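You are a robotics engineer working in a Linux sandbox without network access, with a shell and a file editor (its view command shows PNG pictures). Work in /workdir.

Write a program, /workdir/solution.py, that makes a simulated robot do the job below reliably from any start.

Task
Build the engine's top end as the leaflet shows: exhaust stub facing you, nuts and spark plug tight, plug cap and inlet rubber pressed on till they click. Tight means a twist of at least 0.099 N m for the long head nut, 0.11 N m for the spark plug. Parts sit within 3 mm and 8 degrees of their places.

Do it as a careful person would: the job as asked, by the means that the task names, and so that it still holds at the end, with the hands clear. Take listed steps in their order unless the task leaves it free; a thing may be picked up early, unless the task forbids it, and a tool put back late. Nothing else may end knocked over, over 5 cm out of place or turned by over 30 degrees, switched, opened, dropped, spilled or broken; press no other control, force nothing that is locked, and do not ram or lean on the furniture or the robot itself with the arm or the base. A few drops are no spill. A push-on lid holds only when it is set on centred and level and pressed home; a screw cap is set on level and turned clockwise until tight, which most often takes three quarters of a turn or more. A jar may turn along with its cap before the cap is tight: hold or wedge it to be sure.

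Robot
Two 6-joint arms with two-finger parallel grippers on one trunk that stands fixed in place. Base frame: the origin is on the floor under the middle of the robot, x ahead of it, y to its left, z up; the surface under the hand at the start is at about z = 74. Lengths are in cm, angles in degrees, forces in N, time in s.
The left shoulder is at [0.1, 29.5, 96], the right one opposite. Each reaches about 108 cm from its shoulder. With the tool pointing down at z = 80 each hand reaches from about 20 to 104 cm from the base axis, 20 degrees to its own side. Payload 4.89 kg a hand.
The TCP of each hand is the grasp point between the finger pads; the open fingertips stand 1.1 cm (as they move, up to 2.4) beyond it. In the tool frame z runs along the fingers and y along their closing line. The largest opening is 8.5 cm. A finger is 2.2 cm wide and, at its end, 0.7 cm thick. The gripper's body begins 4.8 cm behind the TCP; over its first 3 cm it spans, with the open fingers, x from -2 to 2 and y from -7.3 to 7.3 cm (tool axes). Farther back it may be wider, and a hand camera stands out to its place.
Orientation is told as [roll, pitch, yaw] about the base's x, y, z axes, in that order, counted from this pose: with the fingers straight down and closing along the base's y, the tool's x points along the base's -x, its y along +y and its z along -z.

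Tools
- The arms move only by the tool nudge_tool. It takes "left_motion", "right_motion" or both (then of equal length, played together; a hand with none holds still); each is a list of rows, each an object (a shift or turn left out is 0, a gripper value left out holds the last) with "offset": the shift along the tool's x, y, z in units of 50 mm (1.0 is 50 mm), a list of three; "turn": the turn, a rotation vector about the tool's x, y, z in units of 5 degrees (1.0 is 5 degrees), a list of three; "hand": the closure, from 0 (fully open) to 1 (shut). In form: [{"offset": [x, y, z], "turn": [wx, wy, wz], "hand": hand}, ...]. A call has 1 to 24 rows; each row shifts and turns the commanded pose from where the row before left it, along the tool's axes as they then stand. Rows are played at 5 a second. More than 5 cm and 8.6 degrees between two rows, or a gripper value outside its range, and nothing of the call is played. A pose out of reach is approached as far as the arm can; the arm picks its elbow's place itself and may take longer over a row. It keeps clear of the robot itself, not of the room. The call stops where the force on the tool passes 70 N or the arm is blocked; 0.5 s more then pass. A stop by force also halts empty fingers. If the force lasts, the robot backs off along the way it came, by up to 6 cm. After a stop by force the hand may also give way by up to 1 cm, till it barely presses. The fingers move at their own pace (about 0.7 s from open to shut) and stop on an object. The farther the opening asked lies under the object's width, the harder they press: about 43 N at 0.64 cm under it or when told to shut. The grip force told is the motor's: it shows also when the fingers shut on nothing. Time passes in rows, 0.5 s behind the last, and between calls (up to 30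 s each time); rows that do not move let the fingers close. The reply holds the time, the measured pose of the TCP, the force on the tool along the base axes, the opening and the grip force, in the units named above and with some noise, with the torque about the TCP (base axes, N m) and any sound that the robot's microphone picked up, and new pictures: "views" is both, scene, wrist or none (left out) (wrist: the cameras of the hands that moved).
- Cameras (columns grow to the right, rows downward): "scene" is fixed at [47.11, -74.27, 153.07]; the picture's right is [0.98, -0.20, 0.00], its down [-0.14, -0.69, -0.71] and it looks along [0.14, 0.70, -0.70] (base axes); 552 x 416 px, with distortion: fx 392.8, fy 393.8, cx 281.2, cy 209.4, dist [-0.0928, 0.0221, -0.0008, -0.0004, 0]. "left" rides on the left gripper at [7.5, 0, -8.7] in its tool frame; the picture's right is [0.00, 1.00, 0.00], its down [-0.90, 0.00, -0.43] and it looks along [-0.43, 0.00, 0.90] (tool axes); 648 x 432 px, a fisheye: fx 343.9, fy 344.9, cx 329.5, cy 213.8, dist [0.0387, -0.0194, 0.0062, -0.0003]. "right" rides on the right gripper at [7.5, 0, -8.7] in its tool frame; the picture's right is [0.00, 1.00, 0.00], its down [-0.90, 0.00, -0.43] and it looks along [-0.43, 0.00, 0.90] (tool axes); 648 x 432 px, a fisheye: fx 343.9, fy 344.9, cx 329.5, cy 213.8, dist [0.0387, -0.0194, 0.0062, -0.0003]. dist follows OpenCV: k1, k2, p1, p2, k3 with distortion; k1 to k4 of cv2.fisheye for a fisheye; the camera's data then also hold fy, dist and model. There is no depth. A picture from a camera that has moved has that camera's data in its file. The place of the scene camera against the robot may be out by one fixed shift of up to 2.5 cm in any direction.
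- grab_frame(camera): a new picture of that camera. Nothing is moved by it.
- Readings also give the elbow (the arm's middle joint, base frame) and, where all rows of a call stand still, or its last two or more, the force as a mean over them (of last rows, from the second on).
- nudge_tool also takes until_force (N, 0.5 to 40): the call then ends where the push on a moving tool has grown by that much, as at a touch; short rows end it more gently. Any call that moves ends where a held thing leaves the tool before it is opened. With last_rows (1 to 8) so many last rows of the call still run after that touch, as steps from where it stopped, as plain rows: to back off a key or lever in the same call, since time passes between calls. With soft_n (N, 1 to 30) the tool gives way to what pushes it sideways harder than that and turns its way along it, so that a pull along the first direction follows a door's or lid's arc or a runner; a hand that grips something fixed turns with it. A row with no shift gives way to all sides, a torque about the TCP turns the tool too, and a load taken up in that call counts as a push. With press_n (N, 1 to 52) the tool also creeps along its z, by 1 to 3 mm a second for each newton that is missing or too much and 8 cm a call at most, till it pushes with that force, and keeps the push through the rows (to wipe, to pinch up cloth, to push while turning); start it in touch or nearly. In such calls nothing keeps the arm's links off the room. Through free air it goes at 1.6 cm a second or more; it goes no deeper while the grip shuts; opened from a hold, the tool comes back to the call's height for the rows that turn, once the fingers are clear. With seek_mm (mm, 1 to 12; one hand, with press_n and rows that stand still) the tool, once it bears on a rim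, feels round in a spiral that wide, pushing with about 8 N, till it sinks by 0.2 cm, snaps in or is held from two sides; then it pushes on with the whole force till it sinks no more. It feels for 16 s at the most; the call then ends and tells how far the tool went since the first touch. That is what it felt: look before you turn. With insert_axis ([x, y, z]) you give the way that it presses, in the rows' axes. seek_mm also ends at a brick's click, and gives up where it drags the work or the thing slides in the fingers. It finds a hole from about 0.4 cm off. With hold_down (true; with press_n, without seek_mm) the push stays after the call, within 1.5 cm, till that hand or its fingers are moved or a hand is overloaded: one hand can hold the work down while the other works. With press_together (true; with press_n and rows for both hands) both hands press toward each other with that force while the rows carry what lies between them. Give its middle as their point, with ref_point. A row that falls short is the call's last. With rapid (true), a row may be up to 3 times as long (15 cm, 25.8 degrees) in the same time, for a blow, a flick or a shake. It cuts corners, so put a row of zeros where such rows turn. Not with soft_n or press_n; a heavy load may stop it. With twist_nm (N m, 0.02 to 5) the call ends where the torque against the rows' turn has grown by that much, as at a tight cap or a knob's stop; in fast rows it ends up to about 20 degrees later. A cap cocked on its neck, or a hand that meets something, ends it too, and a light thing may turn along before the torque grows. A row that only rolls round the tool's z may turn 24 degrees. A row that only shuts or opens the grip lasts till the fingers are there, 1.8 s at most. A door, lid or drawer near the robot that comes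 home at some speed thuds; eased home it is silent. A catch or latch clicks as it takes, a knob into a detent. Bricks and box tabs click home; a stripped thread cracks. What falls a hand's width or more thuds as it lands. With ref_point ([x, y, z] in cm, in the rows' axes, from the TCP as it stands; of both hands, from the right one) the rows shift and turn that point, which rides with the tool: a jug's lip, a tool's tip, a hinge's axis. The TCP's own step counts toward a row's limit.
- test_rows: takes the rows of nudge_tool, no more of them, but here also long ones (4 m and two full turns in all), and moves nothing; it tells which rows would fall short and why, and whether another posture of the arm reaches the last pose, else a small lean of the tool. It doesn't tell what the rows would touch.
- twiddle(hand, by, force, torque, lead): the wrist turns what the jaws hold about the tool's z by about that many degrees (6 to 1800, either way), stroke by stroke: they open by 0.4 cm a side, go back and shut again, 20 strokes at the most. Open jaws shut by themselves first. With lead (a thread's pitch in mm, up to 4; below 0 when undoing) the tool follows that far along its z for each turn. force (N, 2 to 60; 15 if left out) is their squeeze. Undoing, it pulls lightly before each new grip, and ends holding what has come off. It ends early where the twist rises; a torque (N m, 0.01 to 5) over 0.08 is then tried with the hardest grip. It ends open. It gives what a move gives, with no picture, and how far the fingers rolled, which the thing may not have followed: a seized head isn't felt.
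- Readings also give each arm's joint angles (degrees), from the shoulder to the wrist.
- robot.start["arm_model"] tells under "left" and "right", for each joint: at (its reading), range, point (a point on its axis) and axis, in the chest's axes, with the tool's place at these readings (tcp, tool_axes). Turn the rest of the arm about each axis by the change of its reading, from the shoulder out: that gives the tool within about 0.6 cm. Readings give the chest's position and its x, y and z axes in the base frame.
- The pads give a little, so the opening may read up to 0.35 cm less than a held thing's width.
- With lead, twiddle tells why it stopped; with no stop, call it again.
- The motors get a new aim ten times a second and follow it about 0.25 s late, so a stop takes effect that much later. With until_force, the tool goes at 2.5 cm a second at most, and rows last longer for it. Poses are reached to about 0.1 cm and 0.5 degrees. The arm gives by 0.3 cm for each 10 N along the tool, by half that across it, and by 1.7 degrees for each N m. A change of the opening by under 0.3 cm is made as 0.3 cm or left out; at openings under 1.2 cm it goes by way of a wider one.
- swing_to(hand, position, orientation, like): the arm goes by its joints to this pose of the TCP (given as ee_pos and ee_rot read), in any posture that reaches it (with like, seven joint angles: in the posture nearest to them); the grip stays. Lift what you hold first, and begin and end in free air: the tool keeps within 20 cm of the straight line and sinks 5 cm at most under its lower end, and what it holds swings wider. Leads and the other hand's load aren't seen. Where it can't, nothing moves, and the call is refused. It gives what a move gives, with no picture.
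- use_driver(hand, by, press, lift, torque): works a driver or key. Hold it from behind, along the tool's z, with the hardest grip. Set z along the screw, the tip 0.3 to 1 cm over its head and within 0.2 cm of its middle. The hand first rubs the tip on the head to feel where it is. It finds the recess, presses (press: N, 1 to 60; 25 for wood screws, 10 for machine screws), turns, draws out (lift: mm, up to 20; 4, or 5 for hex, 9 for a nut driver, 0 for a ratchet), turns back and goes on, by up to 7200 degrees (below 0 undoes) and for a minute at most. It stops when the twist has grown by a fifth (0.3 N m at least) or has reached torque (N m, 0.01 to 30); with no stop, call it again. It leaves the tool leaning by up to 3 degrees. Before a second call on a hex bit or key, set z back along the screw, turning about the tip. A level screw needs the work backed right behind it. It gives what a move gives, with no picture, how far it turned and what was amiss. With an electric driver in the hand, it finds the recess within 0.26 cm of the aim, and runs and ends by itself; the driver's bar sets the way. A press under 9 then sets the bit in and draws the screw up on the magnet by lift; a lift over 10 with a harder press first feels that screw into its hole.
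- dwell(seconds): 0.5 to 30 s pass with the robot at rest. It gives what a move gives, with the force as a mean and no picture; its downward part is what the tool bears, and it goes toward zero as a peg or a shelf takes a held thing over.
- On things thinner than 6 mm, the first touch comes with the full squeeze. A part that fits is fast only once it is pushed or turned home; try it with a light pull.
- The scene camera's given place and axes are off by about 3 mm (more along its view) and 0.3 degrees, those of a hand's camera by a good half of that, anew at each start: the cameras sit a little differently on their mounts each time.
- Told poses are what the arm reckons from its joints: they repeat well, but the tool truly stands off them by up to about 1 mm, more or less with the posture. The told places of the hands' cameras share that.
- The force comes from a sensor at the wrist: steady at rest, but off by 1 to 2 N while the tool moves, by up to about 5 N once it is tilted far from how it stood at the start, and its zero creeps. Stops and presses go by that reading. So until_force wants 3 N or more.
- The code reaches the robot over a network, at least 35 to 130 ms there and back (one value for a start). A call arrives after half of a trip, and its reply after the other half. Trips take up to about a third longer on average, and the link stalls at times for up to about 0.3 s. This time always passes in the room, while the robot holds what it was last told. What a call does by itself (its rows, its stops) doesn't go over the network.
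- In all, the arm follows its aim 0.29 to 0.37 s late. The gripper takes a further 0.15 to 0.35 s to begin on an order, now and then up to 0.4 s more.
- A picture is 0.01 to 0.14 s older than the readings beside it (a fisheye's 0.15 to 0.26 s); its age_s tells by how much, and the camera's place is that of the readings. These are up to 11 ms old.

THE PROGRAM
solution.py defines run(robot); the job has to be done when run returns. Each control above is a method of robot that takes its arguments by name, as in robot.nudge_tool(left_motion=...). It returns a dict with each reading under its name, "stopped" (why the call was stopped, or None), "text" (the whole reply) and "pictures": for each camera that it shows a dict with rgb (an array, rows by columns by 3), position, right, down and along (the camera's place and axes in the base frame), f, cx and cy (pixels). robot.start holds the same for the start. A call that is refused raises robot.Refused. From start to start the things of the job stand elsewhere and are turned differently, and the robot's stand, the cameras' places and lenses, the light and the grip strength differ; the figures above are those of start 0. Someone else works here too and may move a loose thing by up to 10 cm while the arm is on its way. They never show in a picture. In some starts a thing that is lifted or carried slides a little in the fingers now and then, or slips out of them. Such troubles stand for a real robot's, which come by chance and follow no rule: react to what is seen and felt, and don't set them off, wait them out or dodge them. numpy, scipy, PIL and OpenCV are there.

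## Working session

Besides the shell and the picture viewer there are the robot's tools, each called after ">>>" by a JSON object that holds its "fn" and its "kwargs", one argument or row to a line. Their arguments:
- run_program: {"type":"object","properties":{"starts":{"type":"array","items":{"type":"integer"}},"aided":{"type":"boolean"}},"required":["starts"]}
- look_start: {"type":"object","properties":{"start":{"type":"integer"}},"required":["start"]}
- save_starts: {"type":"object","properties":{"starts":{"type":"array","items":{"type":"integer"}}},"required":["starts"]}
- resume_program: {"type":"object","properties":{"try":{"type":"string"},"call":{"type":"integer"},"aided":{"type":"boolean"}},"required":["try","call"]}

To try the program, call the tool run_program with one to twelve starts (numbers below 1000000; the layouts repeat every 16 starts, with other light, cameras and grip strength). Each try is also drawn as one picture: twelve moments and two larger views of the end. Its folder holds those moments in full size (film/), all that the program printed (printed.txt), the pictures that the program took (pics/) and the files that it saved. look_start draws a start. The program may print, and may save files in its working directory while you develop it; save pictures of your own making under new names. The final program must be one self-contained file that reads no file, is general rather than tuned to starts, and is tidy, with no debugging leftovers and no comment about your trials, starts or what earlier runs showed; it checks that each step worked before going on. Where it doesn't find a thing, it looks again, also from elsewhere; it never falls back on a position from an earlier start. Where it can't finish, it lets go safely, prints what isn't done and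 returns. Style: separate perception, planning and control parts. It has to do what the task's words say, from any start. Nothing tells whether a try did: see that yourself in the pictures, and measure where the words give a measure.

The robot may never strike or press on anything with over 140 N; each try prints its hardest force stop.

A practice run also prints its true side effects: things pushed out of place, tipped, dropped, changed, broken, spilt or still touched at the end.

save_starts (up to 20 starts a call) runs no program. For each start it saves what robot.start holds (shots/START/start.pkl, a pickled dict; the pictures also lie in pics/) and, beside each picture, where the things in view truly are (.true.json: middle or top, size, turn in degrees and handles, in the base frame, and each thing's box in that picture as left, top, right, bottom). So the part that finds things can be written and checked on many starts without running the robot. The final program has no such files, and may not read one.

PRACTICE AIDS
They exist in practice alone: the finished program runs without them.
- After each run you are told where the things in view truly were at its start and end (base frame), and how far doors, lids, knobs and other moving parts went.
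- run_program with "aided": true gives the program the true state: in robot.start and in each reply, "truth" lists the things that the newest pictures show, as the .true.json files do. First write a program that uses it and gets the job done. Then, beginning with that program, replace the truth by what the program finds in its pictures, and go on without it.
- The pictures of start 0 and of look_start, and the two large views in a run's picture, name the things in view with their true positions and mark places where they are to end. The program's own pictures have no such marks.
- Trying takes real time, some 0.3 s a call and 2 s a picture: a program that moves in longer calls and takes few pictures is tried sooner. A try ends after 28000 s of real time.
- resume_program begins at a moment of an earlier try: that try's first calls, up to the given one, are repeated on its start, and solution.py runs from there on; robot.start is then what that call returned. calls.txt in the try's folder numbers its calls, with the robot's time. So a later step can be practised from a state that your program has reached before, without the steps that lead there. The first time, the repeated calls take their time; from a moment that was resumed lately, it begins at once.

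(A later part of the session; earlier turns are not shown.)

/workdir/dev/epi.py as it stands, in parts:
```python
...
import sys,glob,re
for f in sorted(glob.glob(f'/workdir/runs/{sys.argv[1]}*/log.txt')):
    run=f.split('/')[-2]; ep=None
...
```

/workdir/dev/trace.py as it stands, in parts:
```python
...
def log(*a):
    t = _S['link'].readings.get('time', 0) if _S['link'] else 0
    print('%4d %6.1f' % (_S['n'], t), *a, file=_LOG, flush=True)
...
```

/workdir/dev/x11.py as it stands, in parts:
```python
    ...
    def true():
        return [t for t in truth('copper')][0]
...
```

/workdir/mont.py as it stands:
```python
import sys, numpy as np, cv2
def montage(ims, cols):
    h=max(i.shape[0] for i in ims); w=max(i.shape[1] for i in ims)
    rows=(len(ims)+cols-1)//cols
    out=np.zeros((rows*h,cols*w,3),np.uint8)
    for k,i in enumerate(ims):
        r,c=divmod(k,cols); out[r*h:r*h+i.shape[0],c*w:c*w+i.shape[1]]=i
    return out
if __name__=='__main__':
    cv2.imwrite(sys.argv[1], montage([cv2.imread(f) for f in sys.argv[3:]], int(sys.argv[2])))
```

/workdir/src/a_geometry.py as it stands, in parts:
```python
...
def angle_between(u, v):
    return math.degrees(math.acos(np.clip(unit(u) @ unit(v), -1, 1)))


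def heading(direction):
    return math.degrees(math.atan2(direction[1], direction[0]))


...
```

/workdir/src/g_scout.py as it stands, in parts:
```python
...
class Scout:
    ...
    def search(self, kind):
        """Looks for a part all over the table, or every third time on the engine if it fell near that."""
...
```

```bash
cd /workdir && cat src/d_find.py
```

```text
# ======================================================================================
# Perception: finding the things of the job
# ======================================================================================

def measure_mount(views):
    """The camera's pose in the tool frame, from pictures that show the fully open fingers."""
    fitter = EdgeFitter(open_pad_edges(), views, riding=True, hand=False)
    rough = fitter.search([np.eye(4)], lattice(0.5, 0.05, (-0.4, -0.2, 0, 0.2, 0.4)), 1.0)[0][1]
    fit = fitter.refine(rough, (0.3, 0.3, 0.3, 0.15, 0.15, 0.15), (3, 2, 2, 1.5), about=CAMERA_MOUNT[:3, 3])
    return inverse(fit.pose) @ inverse(views[0].tool) @ views[0].camera


@dataclass(eq=False)
class Thing:
    kind: Kind
    pose: np.ndarray
    contrast: float = 1.0  # how its colour stands out
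    support: float = 1.0   # the share of its edges that were seen
    fitted: bool = False

    @property
    def belief(self):
        return self.contrast * self.support ** self.kind.rigour

    @property
    def small(self):
        """Whether it is light enough to give way to a finger."""
        return self.kind.little and not self.fitted

    @property
    def middle(self):
        return apply(self.pose, (0, 0, self.kind.height / 2))


class World:
    """What is known of the table and the things on it."""

    def __init__(self, table):
        self.table, self.outline, self.things = table, None, []
        self.falls = {}  # for each kind, from where a part of it last fell

    def inland(self, spot):
        """How far a spot lies within the table's outline."""
        return np.inf if self.outline is None else cv2.pointPolygonTest(self.outline, (float(spot[0]), float(spot[1])), True)

    @property
    def engine(self):
        return self.loose(ENGINE)[0].pose

    @property
    def ledges(self):
        """The heights above the table at which a part may stay on the engine, as far as that is built."""
        kinds = [thing.kind for thing in self.things if thing.fitted]
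        return (22.2, 22.85, 23.55) if HEAD in kinds else (20.8, 21.3) if BARREL in kinds else (DECK, PISTON_TOP)

    def loose(self, kind):
        return [thing for thing in self.things if thing.kind is kind and not thing.fitted]

    def placed(self, without=()):
        return [(thing.kind.shape, thing.pose) for thing in self.things if thing not in without]

    def relief(self, without=()):
        """All that may hide a thing which lies on the table or on a slab."""
        return [(thing.kind.shape.relief if thing.kind in (ENGINE, BOARD, RACK) else thing.kind.shape, thing.pose)
                for thing in self.things if thing not in without]

    def floor(self, spots):
        """The height of the table, or of the slab on it, at these spots (x, y)."""
        spots = np.asarray(spots, float)[..., :2]
        heights = np.full(spots.shape[:-1], self.table)
        for thing in self.things:
            if thing.kind in (ENGINE, BOARD, RACK):
                local = (spots - thing.pose[:2, 3]) @ thing.pose[:2, :2]
                on = np.all((local > thing.kind.patch.min(0)) & (local < thing.kind.patch.max(0)), -1)
                heights = np.where(on, self.table + thing.kind.patch_height, heights)
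        return heights


class Mosaic:
    """Views laid onto a level grid, in which patches of a kind's colour are looked for."""

    STEP = 0.25

    def __init__(self, views, low, high, table):
        self.views = views
        self.grid = np.stack(np.meshgrid(*(np.arange(a, b, self.STEP) for a, b in zip(low, high)), indexing='ij'), -1)
        self.hands = [view.covered_by([(hand_shape(view.width), view.tool)]) for view in views]
        around = pose(np.r_[np.add(low, high) / 2, table])
        self.shades = []
        for view, hand in zip(views, self.hands):
            uv = view.project(apply(around, lattice(45, 1.5)))
            uv = uv[view.inside(uv) & (sample(hand, uv) == 0)]
            self.shades.append(view.shades(np.r_[uv, [view.centre]]))

    def layer(self, cue, heights, hiders):
        """The cue's mean over the views at these heights, and how well each cell is seen (0 to 1)."""
        points = np.dstack([self.grid, np.broadcast_to(heights, self.grid.shape[:2])])
        total, seen = 0.0, 1e-6
        for view, hand, shades in zip(self.views, self.hands, self.shades):
            clear = 1 - cv2.dilate(hand | view.covered_by(hiders), np.ones((3, 3))).astype(np.float32)
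            uv = view.project(points)
            weight = sample(clear, uv) * view.inside(uv) * (2000 / np.sum((points - view.eye) ** 2, -1)) ** 1.5
            total = total + weight * sample(cue(*shades.transpose(2, 0, 1)).astype(np.float32), uv)
            seen = seen + weight
        return (total / seen).astype(np.float32), (seen / (seen + 0.3)).astype(np.float32)

    def table_outline(self, table):
        """The rectangle round the largest plain area."""
        plain = ndimage.binary_opening(self.layer(greyish, table, [])[0] > 0.55, np.ones((9, 9)))
        labels, count = ndimage.label(plain)
        if count:
            cells = self.grid[labels == 1 + np.argmax(np.bincount(labels.flat)[1:])]
            return cv2.boxPoints(cv2.minAreaRect(cells.astype(np.float32)))
        return None

    def patches(self, kind, heights, hiders):
        """Where the kind's patch stands out most from its surroundings, as (contrast, x, y, yaw)."""
        layer, seen = self.layer(kind.cue, heights + kind.patch_height, hiders)
        size = np.linalg.norm(kind.patch, axis=1).max()
        moat = round(0.45 * kind.radius / self.STEP)
        rim = moat + int(np.clip(0.6 * size, 0.75, 1.75) / self.STEP)
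        half = int(size / self.STEP) + rim + 1
        cells = np.mgrid[-half:half + 1, -half:half + 1]
        bearings, solid = np.degrees(np.arctan2(*cells)), np.hypot(*cells) * self.STEP >= kind.hole
        bands = [np.abs(wrap(bearings - a, 180)) < 23 for a in (0, 45, 90, 135)] if kind.yaws is ROUND else [1]

        def mean(kernel, slack):
            kernel = kernel / kernel.sum()
            return cv2.filter2D(layer * seen, -1, kernel) / (cv2.filter2D(seen, -1, kernel) + slack)
        contrasts = []
        for yaw in kind.yaws:
            corners = kind.patch @ turn(Z, yaw)[:2, :2].T / self.STEP + half
            inside = cv2.fillConvexPoly(np.zeros(bearings.shape, np.float32), np.round(8 * corners[:, ::-1]).astype(np.int32), 1, shift=3)
            away = ndimage.distance_transform_edt(1 - inside)
            around = ((away > moat + 0.2) & (away < rim + 0.2)).astype(np.float32)
            contrasts.append(mean(inside * solid, 0.15) - np.max([mean(around * band, 0.01) for band in bands], 0))
        best, turned = np.max(contrasts, 0), np.take(kind.yaws, np.argmax(contrasts, 0))
        tops = (best == ndimage.maximum_filter(best, int(max(size, 1.2) / self.STEP) * 2 - 1)) & (best > 0.04)
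        return list(zip(best[tops], *self.grid[tops].T, turned[tops]))


def rests(kind, world, x, y, yaw):
    """For each way in which a thing may rest on a level floor, its poses with its patch at x, y and turned by yaw."""
    floor = float(world.floor((x, y)))
    if not kind.radius:
        heights = [world.table] if kind.height == 0 else [floor] + [world.table + RAIL_TOP] * kind.flat
        alike = range(0, int(kind.period), 360 if kind.yaws is FACING else kind.yaws.stop)
        return [[upright((x, y, z), yaw + a) for z in heights for a in alike]]
    turns = range(0, 180, 20) if kind.yaws is ROUND else (-12, 0, 12)
    ends = (0, 180) if kind in (PLUG, CAP) else (0,)
    on_side = [upright((x, y, floor), yaw + a + end) @ lying(kind.height, kind.radius) for a in turns for end in ends]
    on_end = [upright((x, y, floor), a) for a in np.arange(0, kind.period, 20)]
    return [on_side] if kind is PLUG else [on_side, on_end]


def views_of(point, views, hiders, most):
    """The nearest views that show a point."""
    def shows(view):
        spot = np.array([point])
        return view.inside(view.project(spot), 15)[0] and not view.behind_hand(spot)[0] and not hidden_by(hiders, spot, view.eye)[0]
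    return sorted(filter(shows, views), key=lambda view: np.linalg.norm(view.eye - point))[:most]


def pixel_size(fitter, place):
    return np.mean([np.linalg.norm(view.eye - place[:3, 3]) / view.focal[0] for view in fitter.views])


def best_fit(fitter, starts, reach, freedom, heights=(0.0,)):
    """The best fit that grows from any of the starting poses, each of which may be off by `reach`."""
    pixel = pixel_size(fitter, starts[0])
    blur = 1.5 if reach < 20 * pixel else 3.0
    rough = fitter.search(starts, lattice(reach, max(1.4 * blur * pixel, reach / 14), heights), blur, keep=3)
    return max((fitter.refine(place, freedom) for score, place in rough if score > 0.8 * rough[0][0] - 1e-9),
               key=lambda fit: fit.support)


def tumbles(kind, step=20):
    """Poses that cover all the ways in which a part may lie, with its middle over the origin and its lowest point level with it."""
    slants = range(0, 181 if kind in (BARREL, HEAD, PLUG, CAP) else 91, step)
    poses = [turn(level(bearing), slant) @ turn(Z, yaw) @ shift(z=-kind.height / 2) for slant in slants
             for bearing in np.linspace(0, 360, round(360 / step * math.sin(math.radians(slant))) + 1, endpoint=False)
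             for yaw in np.arange(0, 1 if kind.radius else kind.period, 18)]
    return [shift(z=-apply(place, kind.shape.corners)[:, 2].min()) @ place for place in poses]


def wobbles(kind, place, degrees):
    """A pose, and the same turned both ways about each of the part's axes."""
    middle = place @ shift(z=kind.height / 2)
    return [place] + [middle @ turn(axis, a) @ shift(z=-kind.height / 2) for axis in (X, Y, Z) for a in (-degrees, degrees)]


def free_fit(fitter, starts):
    """The best fit that grows from these poses with no way of resting assumed; one that shows few edges counts less."""
    fits = [fitter.refine(place, (0.5, 0.5, 0.5, 8, 8, 8)) for place in starts]
    return max((replace(fit, support=fit.support * min(1, fit.count / (0.4 * len(fitter.shape.points)))) for fit in fits),
               key=lambda fit: fit.support)


def fit_tumbled(kind, views, hiders, spot, reach, floors):
    """Fits a part that lies at any slant within `reach` of a spot (x, y), with its lowest point near one of these heights."""
    fitter, centre = EdgeFitter(kind.shape, views, kind.tint, hiders), shift(*spot, floors[0])
    pixel, step = pixel_size(fitter, centre), max(np.linalg.norm(np.ptp(kind.shape.box, axis=0)) / 13, 0.3)
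    found = EdgeFitter(kind.shape, views, kind.tint).search(
        [centre @ tumble for tumble in tumbles(kind)], lattice(reach, step, np.subtract(floors, floors[0])), round(step / pixel / 1.5), 12)
    for share, keep in ((0.5, 8), (0.35, 5), (0.2, 3)):
        starts = [wobble for _, place in found for wobble in wobbles(kind, place, 18 * share)]
        found = fitter.search(starts, share * step * lattice(1, 1, (-1, 0, 1)), max(1, round(share * step / pixel / 1.3)), keep)
    starts = [place @ turn(Z, a) for _, place in found for a in ((0, 20, 40) if kind.period == 60 else (0,))]
    return free_fit(fitter, starts)


def fit_propped(fitter, kind, place, table):
    """Fits a large part near a level pose, as if one of its sides rested on a slab."""
    starts = [turn(level(bearing), slant) @ pose(axes=place[:3, :3]) @ turn(Z, yaw) @ shift(z=-kind.patch_height)
              for slant in (6, 13) for bearing in range(0, 360, 45) for yaw in range(0, int(kind.period), 90)]
    starts = [shift(*place[:2, 3], table - apply(start, kind.shape.corners)[:, 2].min()) @ start for start in starts]
    return free_fit(fitter, [start for _, start in fitter.search(starts, lattice(0.9, 0.3, (0, 0.45, 0.9)), 2.0, keep=8)])


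def fit_loose(kind, views, world, spot, reach, hiders, leaning):
    """Fits a thing that rests near spot (x, y, yaw): on a level floor, or `leaning` if that suits the pictures far better."""
    fitter = EdgeFitter(kind.shape, views, kind.tint, hiders)
    best = max((best_fit(fitter, starts, reach, (0.5, 0.5, 0.03, 0.3, 0.3, 8)) for starts in rests(kind, world, *spot)),
               key=lambda fit: fit.support)
    if not leaning or best.support > (0.85 if kind.radius else 0.65):
        return best
    fits = [] if kind.little else [fit_propped(fitter, kind, best.pose, world.table)]
    if not fits or fits[0].support < 0.6:
        floors = world.table + np.arange(0, RAIL_TOP + 0.1, 0.42 if kind.little else 0.85)
        fits.append(fit_tumbled(kind, views, hiders, spot[:2], 1.5 if kind.little else 4, floors))
    return max([best] + [fit for fit in fits if fit.support > max(best.support + 0.1, 0.68 if kind.little else 0.5)
                         and apply(fit.pose, kind.shape.corners)[:, 2].min() > world.table - 0.4], key=lambda fit: fit.support)


def is_apart(thing, placed):
    """Whether a part keeps out of these (shape, pose) pairs, as a real one must."""
    points = apply(thing.pose, thing.kind.shape.points[::3])
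    return not thing.kind.height or all(np.mean(shape.distance(apply(inverse(place), points), 1) < -0.2) < 0.12 for shape, place in placed)


def detect(kind, mosaic, world, most, near=None):
    """Things that may be of this kind and are not known yet, the likeliest first. Close views give a point to look `near`."""
    slabs = world.loose(BOARD) + world.loose(RACK)
    hiders = world.relief(slabs if kind.height < 0.5 else [])
    layers = [(world.floor(mosaic.grid) if kind.little else world.table, hiders)]
    if kind.flat or kind.little and kind in world.falls:
        layers.append((world.table + RAIL_TOP, world.relief(slabs + world.loose(HEAD) * (kind in world.falls))))
    patches = [patch for layer in layers for patch in mosaic.patches(kind, *layer) if kind is LEAFLET or world.inland(patch[1:3]) > 0]
    patches.sort(key=lambda patch: -patch[0] * (1 if near is None else 1 + 5 / (1 + flat_distance(patch[1:3], near) ** 2 / 4)))
    things = []
    for contrast, x, y, yaw in patches[:most * len(layers)]:
        point = x, y, world.floor((x, y)) + kind.patch_height + 0.3
        views = views_of(point, mosaic.views, layers[-1][1] if kind.little else [], 4)
        if views:
            leaning = near is not None and len(views) > 1 and (contrast > 0.12 or not kind.little)
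            fit = fit_loose(kind, views, world, (x, y, yaw), {ENGINE: 5, LEAFLET: 8}.get(kind, 1.2), hiders, leaning)
            thing = Thing(kind, fit.pose, contrast, fit.support)
            if is_apart(thing, hiders):
                things.append(thing)
                if near is not None and is_sure(thing) and flat_distance(thing.middle, near) < 1:
                    break
    things.sort(key=lambda thing: -thing.belief)
    return [thing for i, thing in enumerate(things) if all(flat_distance(thing.middle, better.middle) > 1 for better in things[:i])]


def detect_aloft(kind, views, world):
    """The part of this kind that has stayed on top of the engine, or None."""
    floors = world.table + (np.array(world.ledges) if kind.little else np.arange(min(world.ledges), STUD_TOP + 1))
    fits = [fit_tumbled(kind, views, world.placed(), spot[:2], 2.0, floors) for spot in apply(world.engine, lattice(3.6, 3.6))]
    things = [Thing(kind, fit.pose, 0.5, fit.support) for fit in fits if fit.support > 0.6]
    return max((thing for thing in things if is_apart(thing, world.placed())), key=lambda thing: thing.support, default=None)


def is_sure(thing):
    """Whether a find from close views can be trusted."""
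    return thing.support > 0.45 and (thing.belief > 0.1 or not thing.small) or thing.support > 0.6 and thing.belief > 0.05


def fit_again(thing, view, world):
    """The fit of a known thing that is seen from a new place, near where it was."""
    fitter = EdgeFitter(thing.kind.shape, [view], thing.kind.tint, world.relief([thing]))
    return best_fit(fitter, [thing.pose], 0.4, (0.2, 0.2, 0.005, 0.1, 0.1, 1))


def fit_held(kind, view, hold):
    """The fit of a held part in the tool frame: near `hold`, unless the picture plainly shows that it has slid down."""
    fitter = EdgeFitter(SQUEEZED_RUBBER if kind is RUBBER else kind.shape, [view], kind.tint, riding=True)
    if kind is RUBBER:
        hold = hold @ turn(Z, heading(hold[1]) - 90)
    holds = [hold @ turn(Z, a) for a in ((0, 15, 30, 45) if kind.period == 60 else (0,))]
    holds.append(fitter.search(holds, np.outer(np.linspace(-0.25, 0.25, 11), X), 1.0)[0][1])
    steady = max((fitter.refine(place, (0.15, 0.03, 0.01, 0.5, 1, 0.5), (3, 2, 2, 1.5)) for place in holds),
                 key=lambda fit: fit.support - 0.3 * gap(fit.pose, hold)[0])
    if steady.support > 0.65:
        return steady
    pads, down = shift(z=fingertip(view.width) - 0.5), -view.tool[2, :3] * [1, 0, 1]
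    starts = [pads @ turn(Y, a) @ inverse(pads) @ moved(steady.pose, k * down) for a in range(-24, 25, 6) for k in (0.2, 0.5, 0.8, 1.1)]
    rough = fitter.search(starts, lattice(0.2, 0.05)[:, [0, 2, 1]], 1.0, keep=5)
    slid = max((fitter.refine(place, (0.2, 0.03, 0.2, 0.5, 4, 0.5), (3, 2, 2, 1.5)) for _, place in rough), key=lambda fit: fit.support)
    return slid if slid.support > steady.support + 0.3 and slid.count > 0.8 * steady.count else steady


def sight_engine(view, world, hiders=()):
    """How the crankcase seems moved in a new view, as far as that shows enough of it. The world follows by a part of that."""
    body = [thing for thing in world.things if thing.kind is ENGINE or thing.fitted]
    large = [thing for thing in body if thing.kind in (ENGINE, BARREL, HEAD)]
    shape = Assembly([(thing.kind.shape, inverse(world.engine) @ thing.pose) for thing in large])
    fitter = EdgeFitter(shape, [view], others=world.placed(large) + list(hiders))
    fit = best_fit(fitter, [world.engine], 0.4, (0.3, 0.3, 0.01, 0.03, 0.03, 0.3))
    trust = ramp(fit.count - 600 * gap(fit.pose, world.engine)[0], 100, 300)
    seen, learnt = (blend(world.engine, fit.pose, share * trust) @ inverse(world.engine) for share in (1, 0.35))
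    for thing in body:
        thing.pose = learnt @ thing.pose
    return seen
```

```bash
cd /workdir && cat dev/lib.py | head -60; ls runs/034_start44 shots/44 shots/44/pics; python3 - <<'E'
import json
d=json.load(open('/workdir/shots/44/pics/000_scene.true.json'))
print(type(d)); 
for t in (d if isinstance(d,list) else d.get('things',d)): print(str(t)[:200])
E
```

```text
import glob, pickle, sys
sys.path.insert(0,'/workdir')
for _f in sorted(glob.glob('/workdir/src/*.py')):
    exec(compile(open(_f).read(), _f, 'exec'))
from mont import montage
np.set_printoptions(precision=3,suppress=True,linewidth=170)
def told_axes(p): 
    u,_,vt=np.linalg.svd(np.array([p['right'],p['down'],p['along']]).T); return u@vt
def mkview(p, tcp, w, mount=None):
    R=told_axes(p)@CAMERA_MOUNT[:3,:3].T
    tool=pose(tcp,R)
    return View(p, tool@(CAMERA_MOUNT if mount is None else mount), tool, w)
def startview(s,c,mount=None):
    d=pickle.load(open(f'/workdir/shots/{s}/start.pkl','rb'))
    return mkview(d['pictures'][c], d[c+'_ee_pos'], d[c+'_width'], mount)
def overlay(view, pts_list, zoom=4, pad=15, gamma=1.0, centre=None, half=None, flip=True):
    """pts_list: list of world point arrays"""
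    uvs=[view.project(p) for p in pts_list]
    allp=np.vstack(uvs) if uvs else None
    if centre is None:
        lo=np.maximum(allp.min(0)-pad,0).astype(int); hi=np.minimum(allp.max(0)+pad,view.size).astype(int)
    else:
        c=view.project(np.array(centre,float)) if len(centre)==3 else np.array(centre)
        lo=np.maximum(c-half,0).astype(int); hi=np.minimum(c+half,view.size).astype(int)
    if (hi-lo).min()<2: return np.zeros((10,10,3),np.uint8)
    im=((view.rgb[lo[1]:hi[1],lo[0]:hi[0],::-1]/255)**gamma*255).astype(np.uint8)
    im=cv2.resize(im,None,fx=zoom,fy=zoom,interpolation=cv2.INTER_CUBIC)
    for uv,col in zip(uvs,itertools.cycle([(0,0,255),(0,255,0),(255,0,255),(255,255,0),(0,255,255)])):
        for q in uv:
            q=((q-lo+0.5)*zoom-0.5)
            if np.abs(q).max()<5000: cv2.circle(im,(int(round(q[0]*4)),int(round(q[1]*4))),4,col,-1,cv2.LINE_AA,2)
    return np.ascontiguousarray(im[::-1,::-1]) if flip else im
def drawfit(f, place, zoom=4, **kw):
    out=[]
    for v in f.views:
        p=f.edges(v,place)[0]
        if len(p): out.append(overlay(v,[apply(v.tool@place if f.riding else place,p)],zoom,**kw))
    return out
def save(ims,cols=2,name='a'):
    cv2.imwrite(f'/workdir/v/{name}.png',montage(ims,cols))
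def calib(p,tcp):
    v=mkview(p,tcp,8.53); f=EdgeFitter(open_pad_edges(),[v],riding=True,hand=False)
    g=np.array([[x,y,z] for x in np.arange(-.5,.51,.05) for y in np.arange(-.5,.51,.05) for z in (-.4,-.2,0,.2,.4)])
    r=f.refine(f.search([np.eye(4)],g,1.0)[0][1],[.3,.3,.3,.15,.15,.15],reaches=(3,2,2,1.5),about=CAMERA_MOUNT[:3,3])
    return inverse(r.pose)@CAMERA_MOUNT
def loadviews(path):
    P=pickle.load(open(path,'rb')); M={}
    for n,p in P.items():
        if p['side'] not in M and p['w']>8.4: M[p['side']]=calib(p,p['tcp'])
    return {n:mkview(p,p['tcp'],p['w'],M[p['side']]) for n,p in P.items()}
def tri(obs,flip=True):
    A=np.zeros((3,3));b=np.zeros(3)
    for v,uv in obs:
        r=v.rays(np.array([647-uv[0],431-uv[1]] if flip else uv,float));M=np.eye(3)-np.outer(r,r);A+=M;b+=M@v.eye
    return np.linalg.solve(A,b)
def ortho(v,frame,half,res=0.02,grid=1.0,gamma=1.0):
    """frame x -> up in image, y -> left"""
    g=np.arange(half,-half,-res); G=np.stack(np.meshgrid(g,g,indexing='ij'),-1); G=np.dstack([G,np.zeros(G.shape[:2])])
    uv=v.project(apply(frame,G)).astype(np.float32)
    im=cv2.remap(v.rgb,uv,None,cv2.INTER_CUBIC)[...,::-1]; im=np.ascontiguousarray(((np.clip(im,0,255)/255)**gamma*255).astype(np.uint8))
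runs/034_start44:
calls.txt
film
film.png
log.txt
pics
printed.txt
solution.py
views.pkl

shots/44:
pics
start.pkl

shots/44/pics:
000_left.json
000_left.png
000_left.true.json
000_right.json
000_right.png
000_right.true.json
000_scene.json
000_scene.png
000_scene.true.json
<class 'dict'>
{'name': 'green base gasket', 'centre': [85.8, 21.6, 75.8], 'size': [8.8, 8.8, 0.2], 'yaw': -85.0, 'tilt': 0, 'foot_top_z': [75.7, 75.9], 'box': [293, 126, 329, 152]}
{'name': 'copper head gasket', 'centre': [84.7, 35.5, 75.8], 'size': [8.0, 8.0, 0.2], 'yaw': -85.0, 'tilt': 0, 'foot_top_z': [75.7, 75.9], 'box': [279, 99, 309, 120]}
{'name': 'cylinder barrel', 'centre': [58.2, 3.5, 77.4], 'size': [9.6, 12.1, 6.8], 'yaw': -97.0, 'tilt': 0, 'foot_top_z': [74.0, 80.8], 'box': [213, 179, 259, 222]}
{'name': 'cylinder head', 'centre': [66.9, 21.5, 75.3], 'size': [9.6, 9.6, 2.6], 'yaw': 45.0, 'tilt': 0, 'foot_top_z': [74.0, 76.6], 'box': [231, 135, 272, 171]}
{'name': 'dowel sleeve', 'centre': [66.7, -32.3, 75.7], 'size': [1.2, 1.2, 1.6], 'yaw': -155.0, 'tilt': 0, 'foot_top_z': [74.9, 76.5], 'box': [302, 316, 307, 323]}
{'name': 'dowel sleeve', 'centre': [88.2, -28.0, 74.8], 'size': [1.2, 1.2, 1.6], 'yaw': 137.0, 'tilt': 0, 'foot_top_z': [74.0, 75.6], 'box': [379, 278, 385, 285]}
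{'name': 'head washer', 'centre': [68.4, -16.8, 75.8], 'size': [1.8, 1.6, 0.2], 'yaw': -108.0, 'tilt': 0, 'foot_top_z': [75.7, 75.9], 'box': [289, 256, 296, 263]}
{'name': 'head washer', 'centre': [66.7, -22.0, 75.8], 'size': [1.8, 1.6, 0.2], 'yaw': -108.0, 'tilt': 0, 'foot_top_z': [75.7, 75.9], 'box': [289, 276, 296, 283]}
{'name': 'head washer', 'centre': [65.0, -27.2, 75.8], 'size': [1.8, 1.6, 0.2], 'yaw': -108.0, 'tilt': 0, 'foot_top_z': [75.7, 75.9], 'box': [288, 298, 296, 305]}
{'name': 'head washer', 'centre': [63.3, -32.5, 75.8], 'size': [1.8, 1.6, 0.2], 'yaw': -108.0, 'tilt': 0, 'foot_top_z': [75.7, 75.9], 'box': [287, 320, 295, 328]}
{'name': 'long head nut', 'centre': [60.5, -6.1, 74.6], 'size': [1.3, 1.5, 2.8], 'yaw': 160.0, 'tilt': 90, 'foot_top_z': [74.0, 75.3], 'box': [249, 229, 255, 240]}
{'name': 'long head nut', 'centre': [72.0, -44.3, 74.6], 'size': [1.3, 1.5, 2.8], 'yaw': 159.0, 'tilt': 90, 'foot_top_z': [74.0, 75.3], 'box': [340, 357, 347, 371]}
{'name': 'long head nut', 'centre': [72.7, -22.3, 75.5], 'size': [1.3, 1.5, 2.8], 'yaw': 73.0, 'tilt': 90, 'foot_top_z': [74.9, 76.2], 'box': [310, 272, 322, 278]}
{'name': 'long head nut', 'centre': [76.7, -29.1, 75.5], 'size': [1.3, 1.5, 2.8], 'yaw': 112.0, 'tilt': 90, 'foot_top_z': [74.9, 76.2], 'box': [334, 290, 347, 302]}
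{'name': 'spark plug', 'centre': [88.8, -1.5, 75.0], 'size': [2.1, 2.4, 5.9], 'yaw': -107.0, 'tilt': 90, 'foot_top_z': [74.0, 76.1], 'box': [342, 187, 351, 205]}
{'name': 'red plug cap', 'centre': [85.3, -30.6, 75.0], 'size': [2.1, 2.1, 4.8], 'yaw': 53.0, 'tilt': 90, 'foot_top_z': [74.0, 76.1], 'box': [368, 283, 381, 304]}
```

```bash
cd /workdir && python3 - <<'E'
import json
d=json.load(open('/workdir/shots/44/pics/000_scene.true.json'))
for k,v in d.items(): print(k, [t['name'] for t in v][16:] if isinstance(v,list) else str(v)[:200])
for t in d['things'][16:]: print(str(t)[:200])
E
cat > dev/t_eng.py <<'E'
import sys; sys.path.insert(0,'/workdir/dev')
from lib import *
def allviews(run):
    out=[]
    with open(glob.glob(f'/workdir/runs/{run}*/views.pkl')[0],'rb') as f:
        while True:
            try: out.append(pickle.load(f))
            except EOFError: break
    return out
if __name__=='__main__':
  for run in sys.argv[1:]:
    V=allviews(run); last=None; o=[]
    for n,d in enumerate(V,1):
        e=[p for k,p,f in d.get('world',[]) if k=='crankcase']
        if e and (last is None or np.abs(e[0]-last).max()>1e-9):
            last=e[0]; o.append('v%d %.2f %.2f %.2f y%.2f t%.2f'%(n,*last[:3,3],heading(last[:3,0]),angle_between(last[:3,2],Z)))
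    print(run,' | '.join(o[:12]))
E
python3 dev/t_eng.py 034_start44 034_start36 034_start40 034_start41 034_start33 034_start45
```

```text
time_s 0.0
things []
034_start44 v11 74.53 2.96 74.00 y-0.01 t0.00 | v16 74.51 2.96 74.00 y-0.09 t0.01 | v17 74.50 2.96 74.00 y-0.13 t0.01 | v22 74.50 2.97 74.00 y-0.08 t0.01 | v23 74.52 2.97 74.00 y-0.06 t0.01 | v28 74.54 2.97 74.00 y-0.08 t0.01 | v29 74.54 2.97 73.99 y-0.14 t0.01 | v34 74.52 2.98 73.99 y-0.15 t0.01 | v44 74.52 2.97 73.99 y-0.10 t0.01 | v49 74.52 2.98 73.99 y-0.22 t0.01 | v54 74.50 2.95 73.99 y-0.24 t0.01 | v59 74.51 2.96 73.99 y-0.32 t0.01
034_start36 v11 74.49 2.95 74.00 y0.04 t0.00 | v19 74.50 2.96 74.00 y0.05 t0.00 | v20 74.50 2.97 74.00 y0.07 t0.00 | v38 74.51 2.97 73.99 y0.03 t0.01 | v39 74.49 2.99 73.99 y0.03 t0.01 | v82 74.50 3.00 73.99 y-0.00 t0.01 | v83 74.50 3.00 73.99 y0.03 t0.01 | v88 74.49 2.99 73.99 y-0.00 t0.01 | v109 74.49 3.01 73.99 y0.00 t0.01 | v114 74.49 2.98 73.99 y-0.01 t0.01 | v115 74.48 2.98 73.99 y-0.02 t0.01 | v120 74.48 2.99 73.99 y-0.06 t0.01
034_start40 v11 74.51 2.88 74.00 y-0.05 t0.00 | v16 74.49 2.93 74.00 y-0.05 t0.01 | v17 74.48 2.95 74.00 y-0.05 t0.02 | v22 74.49 2.97 74.00 y-0.02 t0.02 | v23 74.50 2.97 74.00 y0.02 t0.02 | v28 74.50 2.99 74.00 y0.04 t0.02 | v29 74.49 3.00 74.00 y0.06 t0.02 | v30 74.49 3.01 74.00 y0.05 t0.02 | v31 74.48 3.01 74.00 y0.08 t0.02 | v36 74.47 3.00 74.00 y-0.02 t0.02 | v41 74.46 3.00 74.00 y-0.03 t0.02 | v57 74.45 3.00 73.99 y0.05 t0.02
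034_start41 v11 74.54 2.93 74.00 y-0.03 t0.00 | v16 74.52 2.92 74.00 y-0.05 t0.01 | v17 74.51 2.94 74.00 y-0.07 t0.01 | v22 74.51 2.95 74.00 y-0.04 t0.01 | v23 74.53 2.95 74.00 y-0.02 t0.01 | v28 74.53 2.97 74.00 y0.01 t0.01 | v29 74.52 2.98 73.99 y-0.01 t0.01 | v34 74.52 2.98 73.99 y0.01 t0.01 | v39 74.52 2.98 73.99 y0.02 t0.01 | v50 74.53 2.96 73.99 y0.03 t0.01 | v61 74.50 2.97 73.99 y0.11 t0.01 | v66 74.49 2.95 73.99 y0.06 t0.01
034_start33 v11 79.47 3.05 74.00 y-0.00 t0.00 | v18 79.46 2.99 74.00 y-0.03 t0.00 | v19 79.45 2.95 74.00 y-0.05 t0.01 | v24 79.48 2.95 74.00 y0.00 t0.01 | v25 79.51 2.95 74.00 y-0.01 t0.01 | v30 79.52 2.96 74.00 y-0.05 t0.01 | v31 79.51 2.96 73.99 y-0.06 t0.01 | v36 79.50 2.98 73.99 y-0.07 t0.01 | v50 79.49 2.99 73.99 y-0.14 t0.01 | v59 79.50 3.00 73.99 y-0.11 t0.01 | v64 79.49 3.00 73.99 y-0.11 t0.01 | v69 79.48 2.98 73.99 y-0.13 t0.01
034_start45 v11 84.32 3.11 74.00 y0.10 t0.00 | v16 84.36 3.09 74.00 y0.10 t0.00 | v17 84.35 3.09 74.00 y0.15 t0.00 | v22 84.39 3.06 74.00 y0.13 t0.00 | v23 84.42 3.04 74.00 y0.08 t0.00 | v24 84.43 3.03 74.00 y0.07 t0.01 | v29 84.44 3.03 74.00 y0.04 t0.01 | v30 84.44 3.05 73.99 y0.04 t0.01 | v35 84.45 3.04 73.99 y0.04 t0.01 | v40 84.47 3.04 73.99 y0.06 t0.01 | v45 84.49 3.03 74.00 y-0.09 t0.01 | v60 84.44 3.05 73.99 y-0.19 t0.01
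```

```bash
cd /workdir && cat > dev/sec.py <<'E'
"""sec.py KIND runprefix... : the lowering of a kind in each run, in short"""
import sys,glob,re
for pre in sys.argv[2:]:
  for d in sorted(glob.glob(f'/workdir/runs/{pre}*')):
    try: L=open(d+'/log.txt').read().split('\n')
    except: continue
    on=False; aimed=False; o=[]
    for l in L:
        if '====' in l: on=sys.argv[1] in l
        if not on: continue
        if 'aimed' in l: aimed=True; o.append('|A'+re.search(r'lean (\d+)',l)[1]+' '+re.sub(r'\s+',',',re.search(r'err \[\s*(.*?)\s*\]',l)[1]))
        elif aimed and 'seek_mm' in l:
            m=re.search(r'first touch: (\[.*?\])',l); o.append('S'+(m[1].replace(' ','') if m else '?'))
        elif aimed and 'lowered' in l: aimed=False; o.append('ok'+re.sub(r'\s+',',',re.search(r'\[\s*(.*?)\s*\]',l)[1]))
        elif aimed and 'SETBACK' in l: aimed=False; o.append('FAIL')
    print(d.split('/')[-1],' '.join(o)[:230])
E
python3 dev/sec.py barrel 034 02[5-9] | cut -c1-200 | head -50
```

```text
034_start32 |A0 -0.07,-0.01,0. ok-0.01,-0.07,13.96
034_start33 |A0 0.03,-0.01,-0.03 S[-0.01,0.0,-1.08] ok0.01,-0.09,13.96
034_start34 |A0 -0.02,-0.,-0.02 S[-0.13,0.08,-0.26] S[-0.01,-0.06,-0.33] ok0.21,0.14,14.17
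034_start35 |A0 -0.06,0.01,0.02 S[-0.14,0.25,-0.26] S[0.21,-0.09,-0.84] ok0.09,-0.08,14.06
034_start36 |A0 -0.05,0.04,-0.02 S[-0.17,-0.03,-0.23] S[-0.01,0.06,-0.04] S[-0.01,0.04,-0.04] S[0.0,-0.04,-0.01] S[-0.01,-0.01,-0.01] S[0.05,0.19,-0.02] FAIL |A0 0.02,-0.01,0.03 ok-0.03,-0.03,13.99
034_start37 
034_start38 |A0 0.04,-0.06,-0.03 S[0.04,0.06,-1.09] ok-0.04,0.07,13.94
034_start40 |A0 -0.04,0.,0.07 S[-0.07,0.11,-0.14] S[0.11,0.05,-0.03] S[0.06,0.02,-0.14] S[0.04,0.0,0.01] S[0.0,0.0,-0.04] FAIL |A0 -0.01,0.01,-0.03 ok-0.03,0.03,13.98
034_start41 |A0 -0.02,0.02,-0.03 S[-0.2,0.07,-0.19] S[0.01,0.1,-0.08] S[0.03,-0.04,-0.03] S[-0.02,-0.01,-0.03] S[0.12,-0.03,0.09] S[-0.08,-0.07,-0.07] FAIL |A1 -0.08,-0.03,0. S[-0.1,0.23,-0.26] S[0.05
034_start43 |A0 -0.,0.02,0.02 S[0.03,-0.05,-0.8] ok-0.05,-0.02,13.97
034_start44 |A0 0.04,-0.01,0.04 S[-0.21,0.21,-0.44] S[-0.02,0.07,-0.04] S[0.04,-0.09,-0.01] S[0.0,0.05,0.0] S[-0.02,-0.05,-0.01] S[-0.02,-0.02,-0.03] FAIL |A0 -0.06,-0.02,-0.01 S[0.1,0.05,-0.89] ok0.0
034_start45 |A10 0.02,0.06,-0.02 S[0.2,-0.08,-0.23] S[-0.05,0.09,-0.81] ok-0.02,-0.1,14.16
025_start36 
026_start36 
027_start36 
028_start36 
029_start37 
029_start43 |A1 0.02,-0.05,0.02 S[-0.03,0.28,-0.32] S[0.11,-0.11,-0.62] ok0.24,0.03,14.02
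029_start46 |A0 0.,0.01,0.04 ok0.,0.03,13.81
029_start48 |A0 0.,0.06,-0.01 S[0.16,-0.06,-0.88] ok0.26,-0.05,14.01
029_start49 |A0 0.01,-0.05,-0.06 S[0.04,0.04,-0.79] ok-0.04,0.02,13.91
029_start50 |A0 -0.08,-0.02,0.01 S[0.13,0.06,-0.95] ok0.17,0.05,14.07
029_start52 |A1 0.01,-0.03,0.01 S[-0.25,0.26,-0.52] S[0.02,0.0,0.01] S[0.06,0.0,0.0] S[0.15,-0.01,0.02] S[-0.08,-0.08,-0.63] ok-0.2,-0.06,14.01
029_start54 
```

```bash
cd /workdir && python3 dev/sec.py barrel 01[0-9] 02[0-4] | grep "|A" | cut -c1-170 | tail -42; ls bak | tr '\n' ' '
```

```text
018_start0 |A1 -0.12,0.03,0.02 ok-0.03,0.03,14.07
019_start3 |A0 0.06,-0.05,0.04 S[0.13,0.27,-0.24] S[-0.03,-0.16,-1.09] ok0.01,0.01,14.03
019_start7 |A0 0.01,0.03,-0.01 S[-0.02,0.17,-0.58] S[0.07,-0.06,-0.7] ok0.05,-0.11,14.1
021_start32 |A1 0.05,-0.02,0.02 S[0.0,-0.13,-0.77] ok-0.01,-0.07,14.02
021_start34 |A0 -0.,0.01,-0.03 S[0.04,0.18,-1.06] ok0.11,0.08,14.02
021_start35 |A0 -0.02,-0.02,-0.03 S[-0.02,-0.03,-0.2] S[0.12,0.17,-0.85] ok0.05,0.11,14.01
021_start38 |A0 -0.01,0.05,0.06 S[-0.13,0.22,-8.0] S[-0.15,0.15,-0.23] S[0.18,0.0,-0.87] ok-0.15,0.5,14.
021_start39 |A0 0.01,-0.02,-0.03 S[-0.18,0.26,-0.55] S[0.16,-0.09,-0.64] ok-0.18,0.12,14.03
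021_start40 |A0 -0.05,0.06,0.04 S[0.22,0.0,-8.0] ok0.32,0.1,14.
021_start41 |A0 -0.,0.01,-0.01 S[0.11,0.04,-0.95] ok0.15,-0.03,13.95
021_start42 |A0 0.02,0.03,0.04 S[-0.05,0.28,-0.31] S[-0.06,-0.01,-0.04] S[-0.03,0.0,-0.02] S[-0.01,0.0,-0.01] S[0.11,-0.08,-0.65] ok0.04,-0.07,14.11
021_start44 |A0 -0.04,-0.01,-0.05 S[0.15,0.21,-0.93] ok0.23,-0.09,14.09
021_start47 |A0 -0.03,-0.03,-0.05 S[0.09,0.15,-1.08] ok0.04,0.,14.03
src_010009_search_rework.tgz src_310858_first.tgz src_311428_full1.tgz src_311453_pre_board.tgz src_311609_batch1.tgz src_311802_dowel.tgz src_311828_before_recovery.tgz src_311839_recovery1.tgz src_312035_washer_ring.tgz 
```

```bash
cd /workdir && cat dev/mkresume.py build.py; sed -n 212,220p runs/034_start44/calls.txt | cut -c1-160; ls dev
```

```text
"""mkresume.py RUN VIEW script.py : builds solution.py that goes on from that view's grab_frame call"""
exec(open('/workdir/dev/lib.py').read())
import os, base64, subprocess
run, n, script = sys.argv[1], int(sys.argv[2]), sys.argv[3]
folder = glob.glob(f'/workdir/runs/{run}*')[0]; s = int(folder.split('start')[1])
V = runviews(run); total = len(V); V = {k: v for k, v in V.items() if k <= n}
grabs = [l.split()[0] for l in open(folder + '/calls.txt') if 'grab_frame' in l][-total:]
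st = pickle.load(open(f'/workdir/shots/{s}/start.pkl', 'rb'))
v = V[n]
mounts = {w.side: (inverse(w.tool) @ w.camera).tolist() for w in V.values()}
first = runviews([r for r in sorted(os.listdir('/workdir/runs')) if r.endswith('start%d' % s) and os.path.exists('/workdir/runs/%s/views.pkl' % r)][0], set(range(1, 60)))
mounts = {**{w.side: (inverse(w.tool) @ w.camera).tolist() for w in list(first.values())[10:]}, **mounts}
middle = v.world.engine[:3, 3]
outline = Mosaic(list(first.values())[:10], *(middle[:2] + Scout.AREA), 74.0).table_outline(74.0); print('outline', outline.round(0).tolist())
state = dict(outline=outline, start={k: st[k] for k in ('arm_model', 'chest position', 'chest axes')}, mounts=mounts, side=v.side,
             things=[(t.kind.name, t.pose.tolist(), t.fitted) for t in v.world.things], load=v.load and (v.load[0].name, v.load[1].tolist()))
open('/workdir/dev/_state.py', 'w').write('\nSTATE = %r\n' % json.loads(json.dumps(state, default=lambda a: np.asarray(a).tolist())) + '''
def resumed(robot):
    robot.start.update(STATE['start']); job = _S['job'] = Job(robot); kinds = {k.name: k for k in STOCK}
    job.world.things = [Thing(kinds[k], np.array(p), 0.5, 0.8, f) for k, p, f in STATE['things']]
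    for arm in job.crew.arms: arm.mount = np.array(STATE['mounts'][arm.side])
    job.scout.surveys = 1; job.world.outline = np.array(STATE['outline'], np.float32)
    for t in job.world.things:
        if t.fitted: job.steps.pop(0)
    return job, job.crew.arms[STATE['side'] == 'right']
def truth(name):
    return [t for t in _S['truth'] if name in t['name']]
_call2 = Link.call
def call2(self, name, **kw):
    r = _call2(self, name, **kw)
    if r.get('truth'): _S['truth'] = r['truth']['things'] if isinstance(r['truth'], dict) else r['truth']
    return r
Link.call = call2
''')
subprocess.run(['python3', '/workdir/build.py', '/workdir/dev/trace.py', '/workdir/dev/_state.py', script])
print('resume', folder.split('/')[-1], 'call', grabs[n - 1])
import sys, glob
parts=sorted(glob.glob('/workdir/src/*.py'))+sys.argv[1:]
open('/workdir/solution.py','w').write(''.join(open(p).read() for p in parts))
212 438.3 s nudge_tool
213 440.6 s nudge_tool
214 445.7 s nudge_tool
215 446.9 s nudge_tool
216 464.2 s nudge_tool
217 465.3 s nudge_tool
218 471.8 s nudge_tool
219 473.0 s nudge_tool
220 485.8 s nudge_tool
_state.py
ba.py
base0.py
chaos.py
ed.py
engines.pkl
epi.py
lg.py
lib.py
lint.py
m_eng.py
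m_parts.py
m_parts2.py
m_parts3.py
mkresume.py
pads.py
s1.py
sec.py
show.py
surveys.pkl
t_a.py
t_arm.py
t_arm2.py
t_block.py
t_block2.py
t_board.py
t_close.py
t_cop.py
t_cover.py
t_cue.py
t_dowel.py
t_eng.py
t_held.py
t_held2.py
t_held3.py
t_map.py
t_plan.py
t_rub.py
t_shove.py
t_shove2.py
t_table.py
t_tilt.py
t_tumb.py
t_w.py
t_world.py
trace.py
world1.pkl
world10.pkl
world12.pkl
world14.pkl
world16.pkl
world18.pkl
world20.pkl
world23.pkl
world25.pkl
world27.pkl
world3.pkl
world5.pkl
world6.pkl
world8.pkl
x1.py
x10.py
x11.py
x2.py
x20.py
x3.py
x30.py
x31.py
x32.py
x4.py
x5.py
x6.py
x7.py
x8.py
x9.py
xlib.py
```

```bash
cd /workdir && cat > dev/x40.py <<'E'
import numpy as np
def short(r,s='left'):
    t=[l for l in r['text'].split('\n') if not l.startswith(('left_','right_','left joints','right joints','chest','time','stops'))]
    return '%s rot%s w%s F%s T%s %s'%(r[s+'_ee_pos'],r[s+'_ee_rot'],r[s+'_width'],r[s+'_contact_force'],r[s+'_wrist_torque'],' | '.join(t)[:150])
def tr(robot,names=('barrel','dowel')):
    r=robot.grab_frame(camera='scene'); T=r['truth']; T=T['things'] if isinstance(T,dict) else T
    print('   truth',[(t['name'][:8],t['centre'],t['yaw'],t['tilt'],t['foot_top_z']) for t in T if any(n in t['name'] for n in names)])
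def run(robot):
    print(short(robot.start)); tr(robot)
    for f,s in ((8,2),(15,2),(25,2)):
        r=robot.nudge_tool(left_motion=[{}]*10,press_n=f,soft_n=s); print(f,s,short(r)); tr(robot)
    r=robot.nudge_tool(left_motion=[{'hand':0.5},{}]); print('open',short(r)); tr(robot)
E
cp dev/x40.py solution.py
```

```text
(no output)
```

>>> {"fn": "resume_program", "kwargs": {
  "try": "034_start44",
  "call": 216,
  "aided": true
}}

```text
start 44: the program ran to its end; ended at 475 s after 9 calls; force stops 0; side effects: none; picture: runs/035_start44/film.png
truly, at the start (base frame, cm): green base gasket middle [85.8, 21.6, 75.8], turned -85.0 degrees; copper head gasket middle [84.7, 35.5, 75.8], turned -85.0 degrees; cylinder barrel middle [58.2, 3.5, 77.4], turned -97.0 degrees; cylinder head middle [66.9, 21.5, 75.3], turned 45.0 degrees; dowel sleeve middle [66.7, -32.3, 75.7], turned -155.0 degrees; dowel sleeve middle [88.2, -28.0, 74.8], turned 137.0 degrees; head washer middle [68.4, -16.8, 75.8], turned -108.0 degrees; head washer middle [66.7, -22.0, 75.8], turned -108.0 degrees; head washer middle [65.0, -27.2, 75.8], turned -108.0 degrees; head washer middle [63.3, -32.5, 75.8], turned -108.0 degrees; long head nut middle [60.5, -6.1, 74.6], turned 160.0 degrees; long head nut middle [72.0, -44.3, 74.6], turned 159.0 degrees; long head nut middle [72.7, -22.3, 75.5], turned 73.0 degrees; long head nut middle [76.7, -29.1, 75.5], turned 112.0 degrees; spark plug middle [88.8, -1.5, 75.0], turned -107.0 degrees; red plug cap middle [85.3, -30.6, 75.0], turned 53.0 degrees
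truly, at the end (base frame, cm): green base gasket middle [74.5, 3.0, 87.9], turned -90.0 degrees; copper head gasket middle [84.7, 35.5, 75.8], turned -85.0 degrees; cylinder barrel middle [73.2, 3.1, 92.1], turned -90.0 degrees; cylinder head middle [66.9, 21.5, 75.3], turned 45.0 degrees; dowel sleeve middle [71.6, 5.9, 88.1], turned -48.0 degrees; dowel sleeve middle [77.4, 0.1, 88.1], turned -149.0 degrees; head washer middle [68.4, -16.8, 75.8], turned -108.0 degrees; head washer middle [66.7, -22.0, 75.8], turned -108.0 degrees; head washer middle [65.0, -27.2, 75.8], turned -108.0 degrees; head washer middle [63.3, -32.5, 75.8], turned -108.0 degrees; long head nut middle [60.5, -6.1, 74.6], turned 160.0 degrees; long head nut middle [72.0, -44.3, 74.6], turned 159.0 degrees; long head nut middle [72.7, -22.3, 75.5], turned 69.0 degrees; long head nut middle [76.7, -29.1, 75.5], turned 107.0 degrees; spark plug middle [88.8, -1.5, 75.0], turned -107.0 degrees; red plug cap middle [85.3, -30.6, 75.0], turned 53.0 degrees
[70.87, 3.19, 96.24] rot[2.4, -1.2, -89.5] w2.76 F[-3.9, 0.0, 3.2] T[-0.24, 0.06, 0.14] the left tool went since the first touch: [-0.21, 0.21, -0.44]
   truth [('cylinder', [73.2, 3.1, 92.1], -90.0, 3, [88.3, 95.8]), ('dowel sl', [71.6, 5.9, 88.1], -45.0, 2, [87.3, 89.0]), ('dowel sl', [77.4, 0.1, 88.1], -148.0, 0, [87.3, 88.9])]
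8 2 [70.88, 3.21, 96.24] rot[2.1, -0.7, -90.3] w2.76 F[-0.1, 0.9, 2.7] T[-0.16, -0.24, 0.1] 
   truth [('cylinder', [73.2, 3.1, 92.1], -90.0, 3, [88.3, 95.8]), ('dowel sl', [71.6, 5.9, 88.1], -48.0, 2, [87.3, 89.0]), ('dowel sl', [77.4, 0.1, 88.1], -149.0, 0, [87.3, 88.9])]
15 2 [70.89, 3.21, 96.23] rot[1.8, -0.6, -90.3] w2.76 F[-1.7, 1.7, 8.1] T[-0.14, -0.29, 0.01] 
   truth [('cylinder', [73.2, 3.1, 92.1], -90.0, 3, [88.3, 95.8]), ('dowel sl', [71.6, 5.9, 88.1], -48.0, 2, [87.3, 89.0]), ('dowel sl', [77.4, 0.1, 88.1], -149.0, 0, [87.3, 88.9])]
25 2 [70.9, 3.21, 96.22] rot[1.6, -0.5, -90.3] w2.76 F[-0.4, 1.4, 18.9] T[-0.06, -0.22, 0.04] 
   truth [('cylinder', [73.2, 3.1, 92.1], -90.0, 3, [88.3, 95.8]), ('dowel sl', [71.6, 5.9, 88.1], -48.0, 2, [87.3, 89.0]), ('dowel sl', [77.4, 0.1, 88.1], -149.0, 0, [87.3, 88.9])]
open [70.91, 3.2, 96.24] rot[1.5, -0.5, -90.3] w4.21 F[0.3, 0.5, 0.1] T[-0.07, 0.05, 0.0] 
   truth [('cylinder', [73.2, 3.1, 92.1], -90.0, 3, [88.3, 95.8]), ('dowel sl', [71.6, 5.9, 88.1], -48.0, 2, [87.3, 89.0]), ('dowel sl', [77.4, 0.1, 88.1], -149.0, 0, [87.3, 88.9])]
```

```bash
cd /workdir && cat > dev/x41.py <<'E'
import numpy as np
from scipy.spatial.transform import Rotation as R
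def axes(r): return R.from_euler('xyz',r['left_ee_rot'],degrees=True).as_matrix()@np.diag([-1.,1,-1])
def run(robot):
    r=robot.start; A=axes(r); p0=np.array(r['left_ee_pos']); aim=p0.copy(); print(p0,r['left_ee_rot'])
    def go(ts,**k):
        nonlocal aim
        rows=[]
        for t in ts: rows.append({'offset':(A.T@(t-aim)/5).tolist()}); aim=np.array(t,float)
        r=robot.nudge_tool(left_motion=rows,**k)
        if r['stopped']: aim=np.array(r['left_ee_pos'])
        return r
    for dx in (-.2,-.1,0,.1,.2):
        o=[]
        for dy in (-.2,-.1,0,.1,.2):
            t=p0+(dx,dy,0)
            go([np.r_[aim[:2],p0[2]+.6],t+(0,0,.9),t+(0,0,.3)])
            r=go([t+(0,0,.3-.15*k) for k in range(1,11)],until_force=6)
            e=np.array(r['left_ee_pos'])-p0; F=r['left_contact_force']
            o.append('(%+.2f %+.2f %+.2f F%+.0f%+.0f y%.1f)'%(*e,*F[:2],r['left_ee_rot'][2]))
        print(' '.join(o))
E
cp dev/x41.py solution.py
```

```text
(no output)
```

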